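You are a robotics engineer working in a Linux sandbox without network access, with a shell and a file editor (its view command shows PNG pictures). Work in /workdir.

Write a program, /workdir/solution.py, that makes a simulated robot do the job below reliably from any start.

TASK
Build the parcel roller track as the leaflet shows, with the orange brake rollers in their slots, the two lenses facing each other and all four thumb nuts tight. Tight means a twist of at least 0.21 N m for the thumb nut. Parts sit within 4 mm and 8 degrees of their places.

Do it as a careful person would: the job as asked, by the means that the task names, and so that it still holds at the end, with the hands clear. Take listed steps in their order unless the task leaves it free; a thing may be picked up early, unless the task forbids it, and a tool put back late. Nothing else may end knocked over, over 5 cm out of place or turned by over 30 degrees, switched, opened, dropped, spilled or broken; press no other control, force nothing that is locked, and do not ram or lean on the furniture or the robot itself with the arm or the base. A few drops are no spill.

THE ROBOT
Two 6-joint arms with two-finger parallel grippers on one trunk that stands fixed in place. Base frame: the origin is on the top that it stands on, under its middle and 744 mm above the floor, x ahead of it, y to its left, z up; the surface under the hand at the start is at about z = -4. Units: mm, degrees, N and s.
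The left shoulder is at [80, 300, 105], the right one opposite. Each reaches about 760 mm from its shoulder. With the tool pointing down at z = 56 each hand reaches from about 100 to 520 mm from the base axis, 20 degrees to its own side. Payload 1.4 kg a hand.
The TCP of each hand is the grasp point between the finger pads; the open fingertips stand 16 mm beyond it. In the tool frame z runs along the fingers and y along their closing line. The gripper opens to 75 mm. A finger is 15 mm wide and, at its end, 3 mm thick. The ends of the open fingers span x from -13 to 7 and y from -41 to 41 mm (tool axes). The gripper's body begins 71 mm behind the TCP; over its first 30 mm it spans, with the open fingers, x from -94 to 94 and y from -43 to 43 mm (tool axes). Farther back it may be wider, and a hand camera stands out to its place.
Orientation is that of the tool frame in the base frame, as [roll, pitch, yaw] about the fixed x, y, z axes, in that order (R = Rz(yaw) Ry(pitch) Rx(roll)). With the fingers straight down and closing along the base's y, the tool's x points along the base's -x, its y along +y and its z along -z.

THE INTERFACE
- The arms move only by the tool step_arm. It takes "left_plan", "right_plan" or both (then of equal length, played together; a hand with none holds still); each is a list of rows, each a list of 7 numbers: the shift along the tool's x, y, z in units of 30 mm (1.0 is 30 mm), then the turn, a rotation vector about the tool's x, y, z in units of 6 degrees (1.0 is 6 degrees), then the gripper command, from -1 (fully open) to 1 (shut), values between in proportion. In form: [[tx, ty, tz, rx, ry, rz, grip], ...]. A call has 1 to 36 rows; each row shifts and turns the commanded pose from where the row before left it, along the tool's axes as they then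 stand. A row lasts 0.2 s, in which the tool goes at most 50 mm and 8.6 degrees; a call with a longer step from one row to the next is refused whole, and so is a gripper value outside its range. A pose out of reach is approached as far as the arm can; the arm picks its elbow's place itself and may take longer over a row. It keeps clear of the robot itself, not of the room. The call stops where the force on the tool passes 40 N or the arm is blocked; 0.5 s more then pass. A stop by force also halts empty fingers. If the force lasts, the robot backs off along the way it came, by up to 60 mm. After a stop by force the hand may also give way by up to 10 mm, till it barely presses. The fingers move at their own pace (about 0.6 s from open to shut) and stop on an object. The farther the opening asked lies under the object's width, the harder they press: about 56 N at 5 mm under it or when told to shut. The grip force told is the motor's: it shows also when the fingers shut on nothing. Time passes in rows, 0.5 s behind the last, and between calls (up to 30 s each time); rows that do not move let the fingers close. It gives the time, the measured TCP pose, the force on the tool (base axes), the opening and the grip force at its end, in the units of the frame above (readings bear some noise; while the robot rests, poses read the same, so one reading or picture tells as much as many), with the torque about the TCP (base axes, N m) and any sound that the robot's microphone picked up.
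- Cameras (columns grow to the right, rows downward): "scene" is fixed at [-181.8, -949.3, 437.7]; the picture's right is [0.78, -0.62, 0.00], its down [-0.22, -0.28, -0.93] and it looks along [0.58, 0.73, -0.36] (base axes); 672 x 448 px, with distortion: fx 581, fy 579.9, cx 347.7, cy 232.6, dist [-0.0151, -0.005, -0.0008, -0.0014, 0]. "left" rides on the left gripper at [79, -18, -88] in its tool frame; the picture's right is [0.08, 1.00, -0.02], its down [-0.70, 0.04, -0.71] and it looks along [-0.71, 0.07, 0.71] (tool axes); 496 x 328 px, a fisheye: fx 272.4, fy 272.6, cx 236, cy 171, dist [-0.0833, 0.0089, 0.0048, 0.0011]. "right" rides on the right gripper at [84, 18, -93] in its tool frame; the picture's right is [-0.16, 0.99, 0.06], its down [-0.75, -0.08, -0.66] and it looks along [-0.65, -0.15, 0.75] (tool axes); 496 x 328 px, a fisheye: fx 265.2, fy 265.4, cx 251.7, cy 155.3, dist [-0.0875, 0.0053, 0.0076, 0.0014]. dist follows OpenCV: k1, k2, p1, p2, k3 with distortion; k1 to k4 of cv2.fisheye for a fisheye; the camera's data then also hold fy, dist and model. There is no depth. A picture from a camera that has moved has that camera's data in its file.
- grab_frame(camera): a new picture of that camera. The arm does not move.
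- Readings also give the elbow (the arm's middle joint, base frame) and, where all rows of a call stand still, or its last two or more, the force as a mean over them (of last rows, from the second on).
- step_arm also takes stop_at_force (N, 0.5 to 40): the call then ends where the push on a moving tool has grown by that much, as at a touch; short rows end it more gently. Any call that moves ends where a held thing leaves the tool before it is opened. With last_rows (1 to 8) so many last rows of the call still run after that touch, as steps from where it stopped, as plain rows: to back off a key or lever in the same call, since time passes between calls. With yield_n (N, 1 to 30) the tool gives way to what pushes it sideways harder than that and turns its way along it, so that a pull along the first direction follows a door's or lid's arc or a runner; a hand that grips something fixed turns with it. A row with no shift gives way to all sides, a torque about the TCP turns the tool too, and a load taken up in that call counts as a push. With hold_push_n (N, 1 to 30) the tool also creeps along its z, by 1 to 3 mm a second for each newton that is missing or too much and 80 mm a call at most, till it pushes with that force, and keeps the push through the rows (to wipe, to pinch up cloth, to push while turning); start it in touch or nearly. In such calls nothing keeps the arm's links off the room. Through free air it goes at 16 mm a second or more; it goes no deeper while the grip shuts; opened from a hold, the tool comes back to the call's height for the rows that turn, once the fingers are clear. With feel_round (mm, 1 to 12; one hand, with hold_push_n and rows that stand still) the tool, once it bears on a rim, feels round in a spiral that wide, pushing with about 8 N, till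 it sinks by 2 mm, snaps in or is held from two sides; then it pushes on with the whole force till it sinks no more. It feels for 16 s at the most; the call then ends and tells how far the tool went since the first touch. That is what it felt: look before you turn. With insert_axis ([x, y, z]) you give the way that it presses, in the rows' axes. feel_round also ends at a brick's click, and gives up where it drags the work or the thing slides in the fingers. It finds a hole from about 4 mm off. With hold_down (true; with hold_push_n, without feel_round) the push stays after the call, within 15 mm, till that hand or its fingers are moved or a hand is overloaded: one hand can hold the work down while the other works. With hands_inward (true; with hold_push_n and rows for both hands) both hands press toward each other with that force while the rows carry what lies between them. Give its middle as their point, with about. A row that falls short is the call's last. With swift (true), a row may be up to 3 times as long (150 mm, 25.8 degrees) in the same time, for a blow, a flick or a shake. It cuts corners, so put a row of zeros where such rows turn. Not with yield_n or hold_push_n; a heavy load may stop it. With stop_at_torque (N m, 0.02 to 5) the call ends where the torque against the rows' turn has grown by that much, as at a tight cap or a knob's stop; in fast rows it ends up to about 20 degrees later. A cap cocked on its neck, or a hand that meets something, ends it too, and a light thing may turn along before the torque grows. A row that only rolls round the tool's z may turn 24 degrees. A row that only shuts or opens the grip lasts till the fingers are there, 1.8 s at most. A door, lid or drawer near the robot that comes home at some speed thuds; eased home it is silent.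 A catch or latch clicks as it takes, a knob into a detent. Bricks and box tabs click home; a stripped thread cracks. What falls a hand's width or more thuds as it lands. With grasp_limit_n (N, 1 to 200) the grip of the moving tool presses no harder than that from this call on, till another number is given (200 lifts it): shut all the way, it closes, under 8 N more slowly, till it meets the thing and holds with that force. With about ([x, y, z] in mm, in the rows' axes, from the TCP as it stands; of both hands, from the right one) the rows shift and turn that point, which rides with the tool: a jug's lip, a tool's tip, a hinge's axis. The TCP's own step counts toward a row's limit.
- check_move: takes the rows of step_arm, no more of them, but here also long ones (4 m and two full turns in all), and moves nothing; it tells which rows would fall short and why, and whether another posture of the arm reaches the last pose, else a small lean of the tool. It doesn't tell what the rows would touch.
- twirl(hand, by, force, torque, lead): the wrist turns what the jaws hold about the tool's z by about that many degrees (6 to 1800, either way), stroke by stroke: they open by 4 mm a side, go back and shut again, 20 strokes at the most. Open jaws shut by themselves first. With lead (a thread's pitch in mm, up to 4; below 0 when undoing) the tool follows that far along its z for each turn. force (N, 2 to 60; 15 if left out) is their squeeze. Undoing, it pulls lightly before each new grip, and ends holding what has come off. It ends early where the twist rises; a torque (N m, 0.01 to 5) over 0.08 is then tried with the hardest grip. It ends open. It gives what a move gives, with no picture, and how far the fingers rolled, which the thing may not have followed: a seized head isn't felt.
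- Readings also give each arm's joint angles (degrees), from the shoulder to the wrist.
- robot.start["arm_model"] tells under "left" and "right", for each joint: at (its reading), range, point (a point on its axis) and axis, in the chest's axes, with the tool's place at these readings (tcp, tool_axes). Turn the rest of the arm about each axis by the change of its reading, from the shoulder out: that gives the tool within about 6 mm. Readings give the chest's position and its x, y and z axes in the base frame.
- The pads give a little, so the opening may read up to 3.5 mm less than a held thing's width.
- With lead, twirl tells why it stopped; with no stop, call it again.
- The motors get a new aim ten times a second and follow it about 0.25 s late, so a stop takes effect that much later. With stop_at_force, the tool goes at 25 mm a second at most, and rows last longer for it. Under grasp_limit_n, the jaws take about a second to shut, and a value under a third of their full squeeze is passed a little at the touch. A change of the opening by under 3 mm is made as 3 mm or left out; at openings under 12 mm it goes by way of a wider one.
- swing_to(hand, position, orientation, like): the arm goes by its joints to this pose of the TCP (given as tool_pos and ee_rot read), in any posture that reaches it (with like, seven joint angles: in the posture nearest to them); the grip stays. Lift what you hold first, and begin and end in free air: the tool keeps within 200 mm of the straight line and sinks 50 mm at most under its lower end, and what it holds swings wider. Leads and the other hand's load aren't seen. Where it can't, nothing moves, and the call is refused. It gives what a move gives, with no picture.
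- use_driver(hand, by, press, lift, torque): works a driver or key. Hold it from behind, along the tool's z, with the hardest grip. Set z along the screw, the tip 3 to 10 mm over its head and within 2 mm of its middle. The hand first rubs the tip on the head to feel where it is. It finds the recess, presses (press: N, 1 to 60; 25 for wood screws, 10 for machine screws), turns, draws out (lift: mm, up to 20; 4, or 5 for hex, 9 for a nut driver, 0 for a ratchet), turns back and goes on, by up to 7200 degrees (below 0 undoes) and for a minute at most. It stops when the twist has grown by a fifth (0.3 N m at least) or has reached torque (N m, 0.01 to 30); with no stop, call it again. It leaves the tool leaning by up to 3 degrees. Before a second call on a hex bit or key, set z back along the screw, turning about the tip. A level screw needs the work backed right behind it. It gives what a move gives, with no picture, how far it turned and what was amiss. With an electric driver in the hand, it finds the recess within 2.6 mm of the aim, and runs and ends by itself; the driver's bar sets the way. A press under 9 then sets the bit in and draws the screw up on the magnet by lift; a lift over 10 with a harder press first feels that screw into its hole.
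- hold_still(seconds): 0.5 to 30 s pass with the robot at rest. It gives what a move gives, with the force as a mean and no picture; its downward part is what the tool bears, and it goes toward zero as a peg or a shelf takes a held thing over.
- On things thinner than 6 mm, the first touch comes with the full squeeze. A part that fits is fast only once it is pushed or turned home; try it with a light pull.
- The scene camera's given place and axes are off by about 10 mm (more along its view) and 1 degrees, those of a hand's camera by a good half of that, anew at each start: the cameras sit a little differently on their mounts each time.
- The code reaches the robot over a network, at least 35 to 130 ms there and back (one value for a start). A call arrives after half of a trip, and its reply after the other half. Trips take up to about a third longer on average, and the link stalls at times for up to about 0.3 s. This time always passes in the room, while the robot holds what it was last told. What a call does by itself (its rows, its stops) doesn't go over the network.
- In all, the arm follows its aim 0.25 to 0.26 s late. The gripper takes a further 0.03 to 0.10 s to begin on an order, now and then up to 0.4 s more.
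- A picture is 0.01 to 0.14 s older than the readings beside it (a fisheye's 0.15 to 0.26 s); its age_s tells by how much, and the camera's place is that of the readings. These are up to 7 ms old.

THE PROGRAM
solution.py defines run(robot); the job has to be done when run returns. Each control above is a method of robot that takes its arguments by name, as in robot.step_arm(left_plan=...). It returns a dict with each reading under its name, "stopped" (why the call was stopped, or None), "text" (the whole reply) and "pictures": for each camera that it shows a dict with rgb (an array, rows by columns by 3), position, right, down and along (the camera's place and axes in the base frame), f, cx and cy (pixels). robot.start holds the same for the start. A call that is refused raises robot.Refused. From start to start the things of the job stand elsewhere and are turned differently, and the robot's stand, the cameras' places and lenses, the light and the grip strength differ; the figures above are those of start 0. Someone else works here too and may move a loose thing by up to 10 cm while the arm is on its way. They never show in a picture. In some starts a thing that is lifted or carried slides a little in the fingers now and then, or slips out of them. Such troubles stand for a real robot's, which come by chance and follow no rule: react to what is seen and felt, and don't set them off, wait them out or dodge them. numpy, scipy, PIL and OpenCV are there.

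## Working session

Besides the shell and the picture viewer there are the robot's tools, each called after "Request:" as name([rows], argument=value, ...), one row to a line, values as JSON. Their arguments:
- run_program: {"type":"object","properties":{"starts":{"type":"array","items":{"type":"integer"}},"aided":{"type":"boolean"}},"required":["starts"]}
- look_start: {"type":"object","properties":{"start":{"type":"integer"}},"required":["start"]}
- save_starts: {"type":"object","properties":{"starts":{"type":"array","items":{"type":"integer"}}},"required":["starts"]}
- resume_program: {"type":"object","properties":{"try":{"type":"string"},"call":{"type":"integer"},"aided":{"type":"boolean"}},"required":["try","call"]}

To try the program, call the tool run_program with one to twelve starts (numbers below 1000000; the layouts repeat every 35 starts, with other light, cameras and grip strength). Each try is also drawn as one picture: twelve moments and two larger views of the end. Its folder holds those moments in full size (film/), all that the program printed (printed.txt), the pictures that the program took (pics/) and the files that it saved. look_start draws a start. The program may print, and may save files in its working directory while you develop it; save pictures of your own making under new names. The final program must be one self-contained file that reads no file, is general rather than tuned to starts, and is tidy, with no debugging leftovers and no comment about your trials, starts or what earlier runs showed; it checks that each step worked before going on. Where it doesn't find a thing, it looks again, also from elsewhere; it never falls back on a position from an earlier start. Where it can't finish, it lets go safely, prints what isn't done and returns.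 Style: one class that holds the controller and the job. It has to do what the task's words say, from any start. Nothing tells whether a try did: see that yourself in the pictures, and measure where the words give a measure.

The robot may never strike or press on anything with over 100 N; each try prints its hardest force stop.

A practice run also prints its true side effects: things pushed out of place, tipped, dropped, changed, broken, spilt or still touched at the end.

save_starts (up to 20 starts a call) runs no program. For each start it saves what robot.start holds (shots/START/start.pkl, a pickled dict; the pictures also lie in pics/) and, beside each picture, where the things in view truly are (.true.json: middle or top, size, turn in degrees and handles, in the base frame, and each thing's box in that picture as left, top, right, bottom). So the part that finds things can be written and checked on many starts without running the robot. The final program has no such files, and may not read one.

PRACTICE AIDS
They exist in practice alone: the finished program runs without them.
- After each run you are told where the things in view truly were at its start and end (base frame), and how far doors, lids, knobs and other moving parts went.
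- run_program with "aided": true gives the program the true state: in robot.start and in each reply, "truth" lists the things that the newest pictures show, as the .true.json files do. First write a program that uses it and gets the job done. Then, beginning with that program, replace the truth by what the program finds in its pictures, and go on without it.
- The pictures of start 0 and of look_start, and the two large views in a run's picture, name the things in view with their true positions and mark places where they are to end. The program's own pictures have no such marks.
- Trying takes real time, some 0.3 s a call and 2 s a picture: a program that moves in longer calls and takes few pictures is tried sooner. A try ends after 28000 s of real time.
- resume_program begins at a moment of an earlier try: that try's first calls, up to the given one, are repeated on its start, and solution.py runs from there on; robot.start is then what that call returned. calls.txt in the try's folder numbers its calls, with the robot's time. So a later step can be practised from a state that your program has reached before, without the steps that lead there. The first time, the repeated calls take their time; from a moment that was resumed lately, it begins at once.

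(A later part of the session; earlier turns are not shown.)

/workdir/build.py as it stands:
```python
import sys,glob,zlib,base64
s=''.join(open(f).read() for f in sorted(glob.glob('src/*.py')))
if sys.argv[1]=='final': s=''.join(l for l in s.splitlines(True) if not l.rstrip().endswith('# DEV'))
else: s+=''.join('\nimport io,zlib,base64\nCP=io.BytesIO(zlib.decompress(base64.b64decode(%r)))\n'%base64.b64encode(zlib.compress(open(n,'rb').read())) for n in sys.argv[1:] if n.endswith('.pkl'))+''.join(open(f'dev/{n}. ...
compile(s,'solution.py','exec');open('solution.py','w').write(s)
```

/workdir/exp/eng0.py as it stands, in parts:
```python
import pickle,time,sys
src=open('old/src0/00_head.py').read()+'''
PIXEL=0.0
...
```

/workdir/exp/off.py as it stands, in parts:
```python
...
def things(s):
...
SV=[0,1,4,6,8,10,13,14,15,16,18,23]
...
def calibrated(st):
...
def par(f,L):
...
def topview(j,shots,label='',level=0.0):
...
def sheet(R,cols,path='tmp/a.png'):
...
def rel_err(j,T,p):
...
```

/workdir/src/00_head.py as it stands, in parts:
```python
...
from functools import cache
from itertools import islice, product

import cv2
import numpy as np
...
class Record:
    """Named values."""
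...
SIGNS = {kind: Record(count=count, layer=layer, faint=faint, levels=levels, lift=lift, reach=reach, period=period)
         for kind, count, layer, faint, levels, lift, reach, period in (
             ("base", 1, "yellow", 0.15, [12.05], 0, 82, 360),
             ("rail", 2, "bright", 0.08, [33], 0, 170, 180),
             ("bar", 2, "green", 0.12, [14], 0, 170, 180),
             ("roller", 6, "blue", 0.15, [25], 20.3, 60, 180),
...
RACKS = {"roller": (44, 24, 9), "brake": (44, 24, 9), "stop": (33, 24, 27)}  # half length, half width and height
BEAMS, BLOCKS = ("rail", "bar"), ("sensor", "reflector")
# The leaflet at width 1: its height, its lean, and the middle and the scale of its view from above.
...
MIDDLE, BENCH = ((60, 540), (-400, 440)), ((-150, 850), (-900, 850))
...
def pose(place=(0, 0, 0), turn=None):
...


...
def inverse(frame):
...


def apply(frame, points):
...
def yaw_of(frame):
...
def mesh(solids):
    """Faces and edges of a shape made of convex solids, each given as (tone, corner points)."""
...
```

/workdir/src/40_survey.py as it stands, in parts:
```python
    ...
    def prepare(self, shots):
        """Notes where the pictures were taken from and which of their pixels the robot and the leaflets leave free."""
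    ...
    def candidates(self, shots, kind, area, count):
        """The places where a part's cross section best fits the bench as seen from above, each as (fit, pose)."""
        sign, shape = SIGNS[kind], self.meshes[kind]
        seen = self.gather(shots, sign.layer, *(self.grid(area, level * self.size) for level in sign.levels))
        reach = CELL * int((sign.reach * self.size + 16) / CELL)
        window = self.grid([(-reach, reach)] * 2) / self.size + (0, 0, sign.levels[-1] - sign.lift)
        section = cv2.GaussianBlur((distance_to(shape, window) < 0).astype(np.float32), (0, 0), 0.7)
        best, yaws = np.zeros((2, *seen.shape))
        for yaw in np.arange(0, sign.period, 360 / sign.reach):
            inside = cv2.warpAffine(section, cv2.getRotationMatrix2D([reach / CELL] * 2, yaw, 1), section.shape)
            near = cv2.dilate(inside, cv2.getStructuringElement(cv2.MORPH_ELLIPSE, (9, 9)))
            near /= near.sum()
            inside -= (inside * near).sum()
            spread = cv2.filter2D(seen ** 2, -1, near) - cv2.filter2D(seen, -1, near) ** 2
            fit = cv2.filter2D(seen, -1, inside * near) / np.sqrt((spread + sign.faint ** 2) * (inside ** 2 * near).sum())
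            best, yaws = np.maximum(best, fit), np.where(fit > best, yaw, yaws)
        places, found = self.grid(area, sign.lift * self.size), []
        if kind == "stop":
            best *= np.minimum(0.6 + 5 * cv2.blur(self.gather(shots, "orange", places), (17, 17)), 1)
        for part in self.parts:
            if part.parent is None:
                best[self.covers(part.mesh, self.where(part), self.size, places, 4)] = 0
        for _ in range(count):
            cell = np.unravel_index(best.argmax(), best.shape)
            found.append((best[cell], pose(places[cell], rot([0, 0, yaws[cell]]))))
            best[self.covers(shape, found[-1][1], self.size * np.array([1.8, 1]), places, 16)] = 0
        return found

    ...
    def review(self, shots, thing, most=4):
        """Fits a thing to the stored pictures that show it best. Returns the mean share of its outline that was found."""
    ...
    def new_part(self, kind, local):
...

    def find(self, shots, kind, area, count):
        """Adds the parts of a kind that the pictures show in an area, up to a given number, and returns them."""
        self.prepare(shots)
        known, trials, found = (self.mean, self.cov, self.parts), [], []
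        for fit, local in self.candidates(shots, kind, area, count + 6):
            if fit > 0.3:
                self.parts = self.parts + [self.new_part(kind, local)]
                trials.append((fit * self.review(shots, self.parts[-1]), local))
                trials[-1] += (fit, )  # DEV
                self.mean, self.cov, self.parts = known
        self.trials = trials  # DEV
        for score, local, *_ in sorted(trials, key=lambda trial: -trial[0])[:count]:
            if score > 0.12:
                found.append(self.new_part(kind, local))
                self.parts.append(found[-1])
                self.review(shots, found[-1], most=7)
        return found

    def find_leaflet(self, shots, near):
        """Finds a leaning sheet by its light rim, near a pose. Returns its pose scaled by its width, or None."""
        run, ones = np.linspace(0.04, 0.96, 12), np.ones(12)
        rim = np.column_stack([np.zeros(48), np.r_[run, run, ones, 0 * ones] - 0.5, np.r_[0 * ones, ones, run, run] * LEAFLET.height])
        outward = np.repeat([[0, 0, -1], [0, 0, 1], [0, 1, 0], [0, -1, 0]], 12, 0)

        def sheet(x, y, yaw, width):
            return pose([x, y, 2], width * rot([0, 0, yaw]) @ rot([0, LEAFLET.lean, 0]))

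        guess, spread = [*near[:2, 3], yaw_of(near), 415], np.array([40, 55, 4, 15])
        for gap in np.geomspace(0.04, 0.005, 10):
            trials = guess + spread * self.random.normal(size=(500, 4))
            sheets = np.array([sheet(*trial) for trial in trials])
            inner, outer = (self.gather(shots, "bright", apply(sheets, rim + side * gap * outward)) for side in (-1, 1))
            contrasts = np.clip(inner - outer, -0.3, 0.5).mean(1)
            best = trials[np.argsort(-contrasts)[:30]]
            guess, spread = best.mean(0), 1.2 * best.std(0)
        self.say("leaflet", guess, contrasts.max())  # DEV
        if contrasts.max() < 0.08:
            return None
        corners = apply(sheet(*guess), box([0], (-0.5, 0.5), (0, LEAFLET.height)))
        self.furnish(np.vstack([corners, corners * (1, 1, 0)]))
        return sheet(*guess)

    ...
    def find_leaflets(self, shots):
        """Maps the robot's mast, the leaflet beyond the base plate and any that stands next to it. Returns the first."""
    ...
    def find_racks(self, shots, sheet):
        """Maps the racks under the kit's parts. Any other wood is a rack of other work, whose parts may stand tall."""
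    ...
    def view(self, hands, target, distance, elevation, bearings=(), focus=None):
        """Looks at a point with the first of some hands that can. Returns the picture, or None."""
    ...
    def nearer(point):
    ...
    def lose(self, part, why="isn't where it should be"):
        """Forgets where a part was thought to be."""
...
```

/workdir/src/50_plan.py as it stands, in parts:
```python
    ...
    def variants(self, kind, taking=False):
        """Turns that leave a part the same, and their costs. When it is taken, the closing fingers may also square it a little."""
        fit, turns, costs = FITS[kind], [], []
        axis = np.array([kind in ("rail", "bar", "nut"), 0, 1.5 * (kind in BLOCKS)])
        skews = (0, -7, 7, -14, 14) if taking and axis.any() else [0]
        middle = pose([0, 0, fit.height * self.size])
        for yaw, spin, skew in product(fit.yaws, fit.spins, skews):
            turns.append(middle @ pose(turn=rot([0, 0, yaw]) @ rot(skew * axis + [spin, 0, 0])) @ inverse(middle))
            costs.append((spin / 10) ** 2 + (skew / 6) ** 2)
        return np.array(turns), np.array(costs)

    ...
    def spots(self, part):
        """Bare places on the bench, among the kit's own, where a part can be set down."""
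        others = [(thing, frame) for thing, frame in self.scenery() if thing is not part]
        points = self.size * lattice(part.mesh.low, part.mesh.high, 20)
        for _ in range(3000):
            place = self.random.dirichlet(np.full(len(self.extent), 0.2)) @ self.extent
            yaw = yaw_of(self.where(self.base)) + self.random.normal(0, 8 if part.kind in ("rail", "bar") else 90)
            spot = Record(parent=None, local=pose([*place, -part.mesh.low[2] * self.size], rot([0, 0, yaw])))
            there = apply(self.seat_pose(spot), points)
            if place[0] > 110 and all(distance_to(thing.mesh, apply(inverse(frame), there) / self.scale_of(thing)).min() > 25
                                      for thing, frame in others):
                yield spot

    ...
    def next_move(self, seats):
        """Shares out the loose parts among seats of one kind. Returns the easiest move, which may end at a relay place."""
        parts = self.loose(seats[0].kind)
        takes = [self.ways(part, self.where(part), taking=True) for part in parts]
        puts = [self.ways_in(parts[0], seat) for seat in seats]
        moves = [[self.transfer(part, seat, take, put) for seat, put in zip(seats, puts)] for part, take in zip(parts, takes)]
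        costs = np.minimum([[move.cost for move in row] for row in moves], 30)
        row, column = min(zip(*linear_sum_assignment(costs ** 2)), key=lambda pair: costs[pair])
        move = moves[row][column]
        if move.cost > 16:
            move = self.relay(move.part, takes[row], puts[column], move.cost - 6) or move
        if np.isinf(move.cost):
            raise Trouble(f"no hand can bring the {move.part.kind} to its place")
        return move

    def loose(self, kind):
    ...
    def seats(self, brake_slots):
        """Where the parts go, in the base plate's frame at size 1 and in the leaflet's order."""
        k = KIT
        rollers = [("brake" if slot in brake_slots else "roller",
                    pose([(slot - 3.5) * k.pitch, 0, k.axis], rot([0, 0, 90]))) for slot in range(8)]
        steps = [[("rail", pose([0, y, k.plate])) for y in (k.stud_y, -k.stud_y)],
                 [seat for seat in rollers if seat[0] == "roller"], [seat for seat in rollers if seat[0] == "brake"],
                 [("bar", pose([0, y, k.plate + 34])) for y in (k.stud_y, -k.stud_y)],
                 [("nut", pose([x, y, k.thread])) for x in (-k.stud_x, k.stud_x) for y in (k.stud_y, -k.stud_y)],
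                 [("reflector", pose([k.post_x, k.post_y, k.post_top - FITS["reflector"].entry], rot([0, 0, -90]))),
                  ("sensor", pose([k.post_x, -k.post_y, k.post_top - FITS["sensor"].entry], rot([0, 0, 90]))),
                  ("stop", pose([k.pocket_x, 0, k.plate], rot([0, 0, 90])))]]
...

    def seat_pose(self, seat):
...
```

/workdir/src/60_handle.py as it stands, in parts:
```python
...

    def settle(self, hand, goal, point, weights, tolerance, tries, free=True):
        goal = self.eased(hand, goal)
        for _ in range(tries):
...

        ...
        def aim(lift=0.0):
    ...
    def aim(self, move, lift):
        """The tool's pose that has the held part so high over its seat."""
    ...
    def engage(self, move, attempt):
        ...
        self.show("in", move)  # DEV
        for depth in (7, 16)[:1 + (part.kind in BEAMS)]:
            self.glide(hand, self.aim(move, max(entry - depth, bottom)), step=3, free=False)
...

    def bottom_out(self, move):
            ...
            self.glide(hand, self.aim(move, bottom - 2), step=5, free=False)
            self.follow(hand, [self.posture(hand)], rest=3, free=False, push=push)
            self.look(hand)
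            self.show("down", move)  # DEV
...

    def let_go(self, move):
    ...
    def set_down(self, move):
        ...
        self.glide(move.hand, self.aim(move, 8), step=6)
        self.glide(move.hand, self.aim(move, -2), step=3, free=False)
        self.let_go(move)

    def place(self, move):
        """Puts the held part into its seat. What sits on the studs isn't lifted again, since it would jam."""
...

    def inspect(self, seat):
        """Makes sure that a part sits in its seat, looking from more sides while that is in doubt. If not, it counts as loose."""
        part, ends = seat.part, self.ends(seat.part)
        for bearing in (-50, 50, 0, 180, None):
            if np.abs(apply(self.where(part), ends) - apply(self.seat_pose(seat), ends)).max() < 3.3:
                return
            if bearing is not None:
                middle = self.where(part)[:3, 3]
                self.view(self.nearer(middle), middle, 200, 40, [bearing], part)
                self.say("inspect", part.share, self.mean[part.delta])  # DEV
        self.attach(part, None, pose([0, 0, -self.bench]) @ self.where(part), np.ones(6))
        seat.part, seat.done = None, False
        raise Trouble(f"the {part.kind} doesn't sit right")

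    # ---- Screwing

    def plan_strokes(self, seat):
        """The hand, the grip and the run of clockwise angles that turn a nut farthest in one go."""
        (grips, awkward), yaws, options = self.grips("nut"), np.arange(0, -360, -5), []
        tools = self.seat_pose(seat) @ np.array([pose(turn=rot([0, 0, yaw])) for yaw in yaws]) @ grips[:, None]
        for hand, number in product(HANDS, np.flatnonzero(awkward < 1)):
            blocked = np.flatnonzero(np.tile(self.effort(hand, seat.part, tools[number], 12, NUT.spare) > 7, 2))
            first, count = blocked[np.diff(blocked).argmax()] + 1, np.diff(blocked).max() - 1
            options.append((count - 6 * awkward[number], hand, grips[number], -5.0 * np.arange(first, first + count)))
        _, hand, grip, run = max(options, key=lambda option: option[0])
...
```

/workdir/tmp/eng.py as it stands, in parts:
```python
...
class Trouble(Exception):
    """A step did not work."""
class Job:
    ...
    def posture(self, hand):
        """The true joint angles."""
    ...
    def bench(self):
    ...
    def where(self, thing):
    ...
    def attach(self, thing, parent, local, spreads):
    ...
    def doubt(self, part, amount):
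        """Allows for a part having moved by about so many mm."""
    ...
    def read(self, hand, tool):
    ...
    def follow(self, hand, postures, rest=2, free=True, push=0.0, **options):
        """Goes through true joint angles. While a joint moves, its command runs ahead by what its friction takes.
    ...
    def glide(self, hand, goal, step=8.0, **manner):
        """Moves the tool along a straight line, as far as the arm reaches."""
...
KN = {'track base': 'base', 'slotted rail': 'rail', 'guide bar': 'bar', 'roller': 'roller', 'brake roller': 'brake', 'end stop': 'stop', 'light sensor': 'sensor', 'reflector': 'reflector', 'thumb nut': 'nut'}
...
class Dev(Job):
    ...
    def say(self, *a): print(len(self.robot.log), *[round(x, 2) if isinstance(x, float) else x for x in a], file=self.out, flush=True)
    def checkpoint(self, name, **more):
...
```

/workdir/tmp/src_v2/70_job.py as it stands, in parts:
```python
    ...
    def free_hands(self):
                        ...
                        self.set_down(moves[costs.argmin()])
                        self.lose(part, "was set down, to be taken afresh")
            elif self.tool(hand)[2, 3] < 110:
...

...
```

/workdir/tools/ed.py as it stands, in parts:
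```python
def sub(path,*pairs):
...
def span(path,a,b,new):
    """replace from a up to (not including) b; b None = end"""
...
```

View /workdir/tmp/a.png

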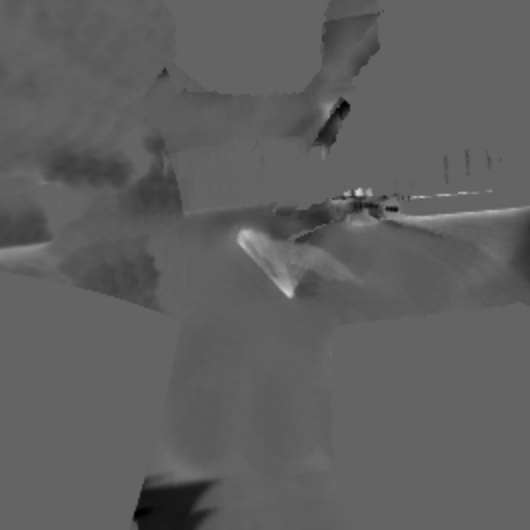

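```bash
cd /workdir; cat > tmp/e.py <<'E'
exec(open('tools/ed.py').read())
sub('40_survey.py','''        if kind == "stop":
            best *=''','''        if kind == "stop" and not self.steps:  # at first it stands in a wooden rack
            best *=''')
span('40_survey.py','    def find(self, shots, kind, area, count):','    def find_leaflet(','''    def find(self, shots, kind, area, count):
        """Adds the parts of a kind that the pictures show in an area, up to a given number, and returns them.

        Once the work has begun, a part may have left its rack for the bare bench.
        """
        self.prepare(shots)
        known, found = (self.mean, self.cov, self.parts), []
        drops = {0, (SIGNS[kind].lift + self.meshes[kind].low[2]) * self.size * bool(self.steps)}

        def trial(fit, local):
            self.parts = self.parts + [self.new_part(kind, local)]
            share = self.review(shots, self.parts[-1])
            self.mean, self.cov, self.parts = known
            return Record(score=fit * share, local=local)

        trials = [max((trial(fit, pose([0, 0, -drop]) @ local) for drop in drops), key=attrgetter("score"))
                  for fit, local in self.candidates(shots, kind, area, count + 6) if fit > 0.3]
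        self.trials = trials  # DEV
        self.say("find", kind, np.sort([best.score for best in trials])[::-1][:count + 1])  # DEV
        for best in sorted(trials, key=attrgetter("score"), reverse=True)[:count]:
            if best.score > 0.12:
                found.append(self.new_part(kind, best.local))
                self.parts.append(found[-1])
                self.review(shots, found[-1], most=7)
        return found

''')
sub('00_head.py','from itertools import islice, product\n','from itertools import islice, product\nfrom operator import attrgetter\n')
sub('70_job.py','''                        self.lose(part, "was set down, to be taken afresh")''','''                        break''')
sub('60_handle.py','''        self.glide(move.hand, self.aim(move, -2), step=3, free=False)
        self.let_go(move)
''','''        self.glide(move.hand, self.aim(move, -2), step=3, free=False)
        self.press(move.hand, 4)
        self.let_go(move)
''','''            self.follow(hand, [self.posture(hand)], rest=3, free=False, push=push)
''','''            self.press(hand, push)
''','''    def settle(self''','''    def press(self, hand, push):
        self.follow(hand, [self.posture(hand)], rest=3, free=False, push=push)

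    def settle(self''')
span('60_handle.py','    def inspect(self, seat):','    # ---- Screwing','''    def inspect(self, seat):
        """Makes sure that a part sits in its seat, looking from more sides while that is in doubt. If not, it counts as loose.

        How deep an upright part has gone shows only from the side.
        """
        part, ends = seat.part, self.ends(seat.part)
        heading = yaw_of(self.where(part)) + np.array([0, 180])

        def seated():
            return (np.abs(apply(inverse(self.seat_pose(seat)) @ self.where(part), ends) - ends) < (4.5, 3.3, 3.3)).all()

        if part.kind not in UPRIGHTS and seated():
            return
        for bearing in (55, -55, 90, 25):
            middle = apply(self.where(part), [0, 0, part.mesh.high[2] / 2])
            self.view(self.nearer(middle), middle, 200, 35, heading + bearing, part)
            self.say("inspect", part.share, self.mean[part.delta])  # DEV
            if part.share != 0 and seated():
                return
        self.attach(part, None, pose([0, 0, -self.bench]) @ self.where(part), np.ones(6))
        seat.part, seat.done = None, False
        raise Trouble(f"the {part.kind} doesn't sit right")

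''')
sub('00_head.py','''BEAMS, BLOCKS = ("rail", "bar"), ("sensor", "reflector")''','''BEAMS, BLOCKS, UPRIGHTS = ("rail", "bar"), ("sensor", "reflector"), ("sensor", "reflector", "stop")''')
sub('50_plan.py','''kind in ("rail", "bar", "nut")''','''kind in (*BEAMS, "nut")''','''part.kind in ("rail", "bar")''','part.kind in BEAMS',
'''            raise Trouble(f"no hand can bring the {move.part.kind} to its place")''','''            self.lose(move.part, "can't be brought to its place by either hand")''')
E
python3 tmp/e.py
cat > exp/t11.py <<'E'
from off import *
def f(st):
    j,shots=calibrated(st);j.say=lambda*a:0;j.steps=[];j.snags=[];T=things(st);t0=time.time();out=[];sh=j.find_leaflets(shots)
    for k in sys.argv[1:] or ['rail','bar','roller','brake','sensor','reflector','stop','nut']:
        n=SIGNS[k].count;F=j.find(shots,k,BENCH,n);tr=[t['centre'][:2] for t in T if KN[t['name']]==k]
        e=max([rel_err(j,T,p) for p in F],default=-1)
        R=sorted(j.trials,key=lambda t:-t.score);out.append(f"{k[:3]}{len(F)} e{e:.0f} "+'/'.join(f'{t.score:.2f}'.replace('0.','.') for t in R[n-1:n+1]))
    print(st,' | '.join(out),round(time.time()-t0),flush=True)
    j.find_racks(shots,sh);os.chdir('tmp');j.checkpoint(f'all{st}');os.chdir('..')
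    return topview(j,shots,st)
sheet(par(f,SV),3)
E
time OMP_NUM_THREADS=1 python3 exp/t11.py
```

```text
1 rai2 e2 .59/.18 | bar2 e1 .61 | rol6 e2 .77 | bra2 e1 .63 | sen1 e2 .62 | ref1 e2 .62/.12 | sto1 e1 .54/.08 | nut4 e-1 .68/.20 30
0 rai2 e3 .63/.30 | bar2 e3 .69 | rol6 e4 .74 | bra2 e4 .62/.19 | sen1 e4 .64 | ref1 e4 .64 | sto1 e6 .46/.14 | nut4 e-1 .56/.23 35multiprocessing.pool.RemoteTraceback: 
"""
Traceback (most recent call last):
  File "/workdir/exp/t11.py", line 9, in f
    j.find_racks(shots,sh);os.chdir('tmp');j.checkpoint(f'all{st}');os.chdir('..')
                                           ~~~~~~~~~~~~^^^^^^^^^^^^
  File "tmp/eng.py", line 1840, in checkpoint
AttributeError: Can't get local object 'f.<locals>.<lambda>'
"""

The above exception was the direct cause of the following exception:

Traceback (most recent call last):
  File "/workdir/exp/t11.py", line 11, in <module>
    sheet(par(f,SV),3)
          ~~~^^^^^^
  File "/workdir/exp/off.py", line 32, in par
    return list(Pool(2).imap(f,L))
AttributeError: Can't get local object 'f.<locals>.<lambda>'

real	0m38.590s
user	1m4.647s
sys	0m1.316s
```

```bash
cd /workdir; sed -i "s/j.find_racks(shots,sh);os.chdir/j.find_racks(shots,sh);del j.say;os.chdir/" exp/t11.py; time OMP_NUM_THREADS=1 python3 exp/t11.py; time OMP_NUM_THREADS=1 python3 exp/t16.py 2>&1 | cut -c1-250 | tail -22
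```

```text
1 rai2 e2 .59/.18 | bar2 e1 .61 | rol6 e2 .77 | bra2 e1 .63 | sen1 e2 .62 | ref1 e2 .62/.12 | sto1 e1 .54/.08 | nut4 e-1 .68/.20 34
0 rai2 e3 .63/.30 | bar2 e3 .69 | rol6 e4 .74 | bra2 e4 .62/.19 | sen1 e4 .64 | ref1 e4 .64 | sto1 e6 .46/.14 | nut4 e-1 .56/.23 35
6 rai2 e2 .56/.25 | bar2 e2 .58 | rol6 e2 .76 | bra2 e1 .64/.12 | sen1 e2 .60 | ref1 e1 .65/.11 | sto1 e2 .42/.17 | nut4 e-1 .65/.24 37
4 rai2 e2 .61/.24 | bar2 e2 .59 | rol6 e3 .73 | bra2 e2 .66/.08 | sen1 e1 .73 | ref1 e3 .62/.10 | sto1 e4 .31/.08 | nut4 e-1 .63/.15 39
8 rai2 e4 .51/.14 | bar2 e6 .59 | rol6 e8 .74 | bra2 e7 .67 | sen1 e7 .52 | ref1 e10 .66/.05 | sto1 e7 .43/.13 | nut4 e-1 .63/.22 47
10 rai2 e5 .53/.03 | bar2 e4 .56 | rol6 e7 .65 | bra2 e5 .62/.12 | sen1 e3 .54 | ref1 e-1 .54/.09 | sto1 e8 .33/.14 | nut4 e1003 .46/.35 49
14 rai2 e5 .58/.15 | bar2 e5 .57 | rol6 e4 .75 | bra2 e4 .69 | sen1 e3 .67 | ref1 e4 .59/.21 | sto1 e5 .40/.20 | nut4 e-1 .54/.25 36
13 rai2 e3 .57/.18 | bar2 e3 .63 | rol6 e5 .67 | bra2 e3 .67/.21 | sen1 e2 .69 | ref1 e3 .53/.17 | sto1 e5 .49/.13 | nut4 e-1 .67/.21 49
15 rai2 e3 .52/.20 | bar2 e3 .55 | rol6 e5 .69 | bra2 e5 .65 | sen1 e6 .64 | ref1 e3 .63 | sto1 e4 .37/.22 | nut4 e-1 .47/.18 37
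16 rai2 e3 .59/.19 | bar2 e3 .60 | rol6 e5 .72 | bra2 e3 .62/.14 | sen1 e5 .58 | ref1 e4 .53/.06 | sto1 e6 .42/.17 | nut4 e-1 .43/.20 36
18 rai2 e7 .58/.17 | bar2 e8 .62 | rol6 e11 .69/.03 | bra2 e9 .54/.13 | sen1 e9 .69/.00 | ref1 e13 .63/.07 | sto1 e12 .21/.17 | nut4 e-1 .61/.21 39
23 rai2 e2 .48/.31 | bar2 e3 .38 | rol6 e5 .64/.03 | bra2 e4 .62/.14 | sen1 e5 .65 | ref1 e4 .51/.14 | sto1 e4 .35/.21 | nut4 e-1 .64/.22 37

Traceback (most recent call last):
  File "/workdir/exp/t16.py", line 10, in f
    k=step[0].kind;print(st,k,[(j.where(p)[:2,3].round().tolist(),j.ways(p,j.where(p),taking=True).costs.min(1)) for p in j.loose(k)],'put',j.ways_in(j.loose(k)[0],step[0]).costs.min(1))
                                                                                                                                                      ~~~~~~~~~~^^^
IndexError: list index out of range
"""

The above exception was the direct cause of the following exception:

Traceback (most recent call last):
  File "/workdir/exp/t16.py", line 17, in <module>
    par(f,[int(a) for a in sys.argv[1:] if a.isdigit()] or SV)
    ~~~^^^^^^^^^^^^^^^^^^^^^^^^^^^^^^^^^^^^^^^^^^^^^^^^^^^^^^^
  File "/workdir/exp/off.py", line 32, in par
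    return list(Pool(2).imap(f,L))
IndexError: list index out of range
real	4m36.665s
user	6m31.422s
sys	0m8.863s

real	2m10.491s
user	3m20.939s
sys	0m1.647s
```

```bash
cd /workdir; python3 - <<'E'
s=open('exp/t16.py').read()
a=s.index("k=step[0].kind;print");b=s.index("\n",a)
s=s[:a]+"k=step[0].kind;print(st,k,j.last_seen[k])"+s[b:]
open('exp/t16.py','w').write(s)
E
time OMP_NUM_THREADS=1 python3 exp/t16.py 2>&1 | cut -c1-250 | tail -22; python3 build.py full
```

```text
 1 l2 r2 | r2 r2 l2 r2 l6 r6 | l6 l6 | l3 r3 | l2 l2 r2 r2 | l10 l3 r1 38
 0 r3 l4 | r3 r3 r3 r3 l7 l8 | l8 l10 | r3 l4 | l2 l4/30 r4/30 r6/42 | l1> r2 l4 r1 31
 4 r2 l4 | r2 r2 r2 l2 r5 l6 | l8 r8 | r2 l3 | l2 r2 r2 l3/24 | l6 r1 r1 25
 6 l3 r3 | r2 r3 r3 l3 l7 r8 | l7 l8 | r4 l4 | l2 r2 r3 l3 | l11/42 l5/36 r1 25
10 nut [ 768.16 -140.56    0.24]
10 r2 l3 | l2 r2 r2 r2 l6 r6 | l6 l7 | l3 r5 | l2 l3 r4/30 XXX | l2 r2 r1 40
 8 l2 r2 | r2 r2 l2 r2 r6 l6 | l6 l8 | r3 l3 | r2 l2 l2 r3/24 | l2 l3/30 r1 47
13 l2 r4 | l3 r3 r3 r4 l7 l7 | l7 l7 | l3 r4 | r2 l2 l2 r3 | l1 l2 r2 32
14 nut [751.88 350.64  -6.72]
14 l2 r3 | l2 r2 l2 r2 r5 r7 | l6 l7 | r3 l4 | r2 r2 l6/42 XXX | l4 l2 r1 44
15 r3 l4 | r2 r2 r3 l3 r6 l8 | r8 l2> r5 | r3 r4/24 | r2 r2 r2 l4/30 | r2 l2 r1 35
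16 reflector [-21.78 270.62  -4.61]
16 r2 l3 | l2 r2 r2 r2 r6 l7 | l6 l8 | l3 r3 | l2 l2 r2 r2 | XXX l1> r4/30 r1 31
18 l2 l2 | l2 l2 l3 r5/24 l6 l6 | l6 l6 | l2 l3 | l2 r2 l3 r3/24 | l4 l1 r1 29
23 r3 l6 | l2 r2 r2 r3 l6 r7 | l6 l6 | r3 l8 | r2 l3 l4/30 l5/42 | l5/42> l2 l1 r1 25
real	4m16.981s
user	6m6.755s
sys	0m2.576s
```

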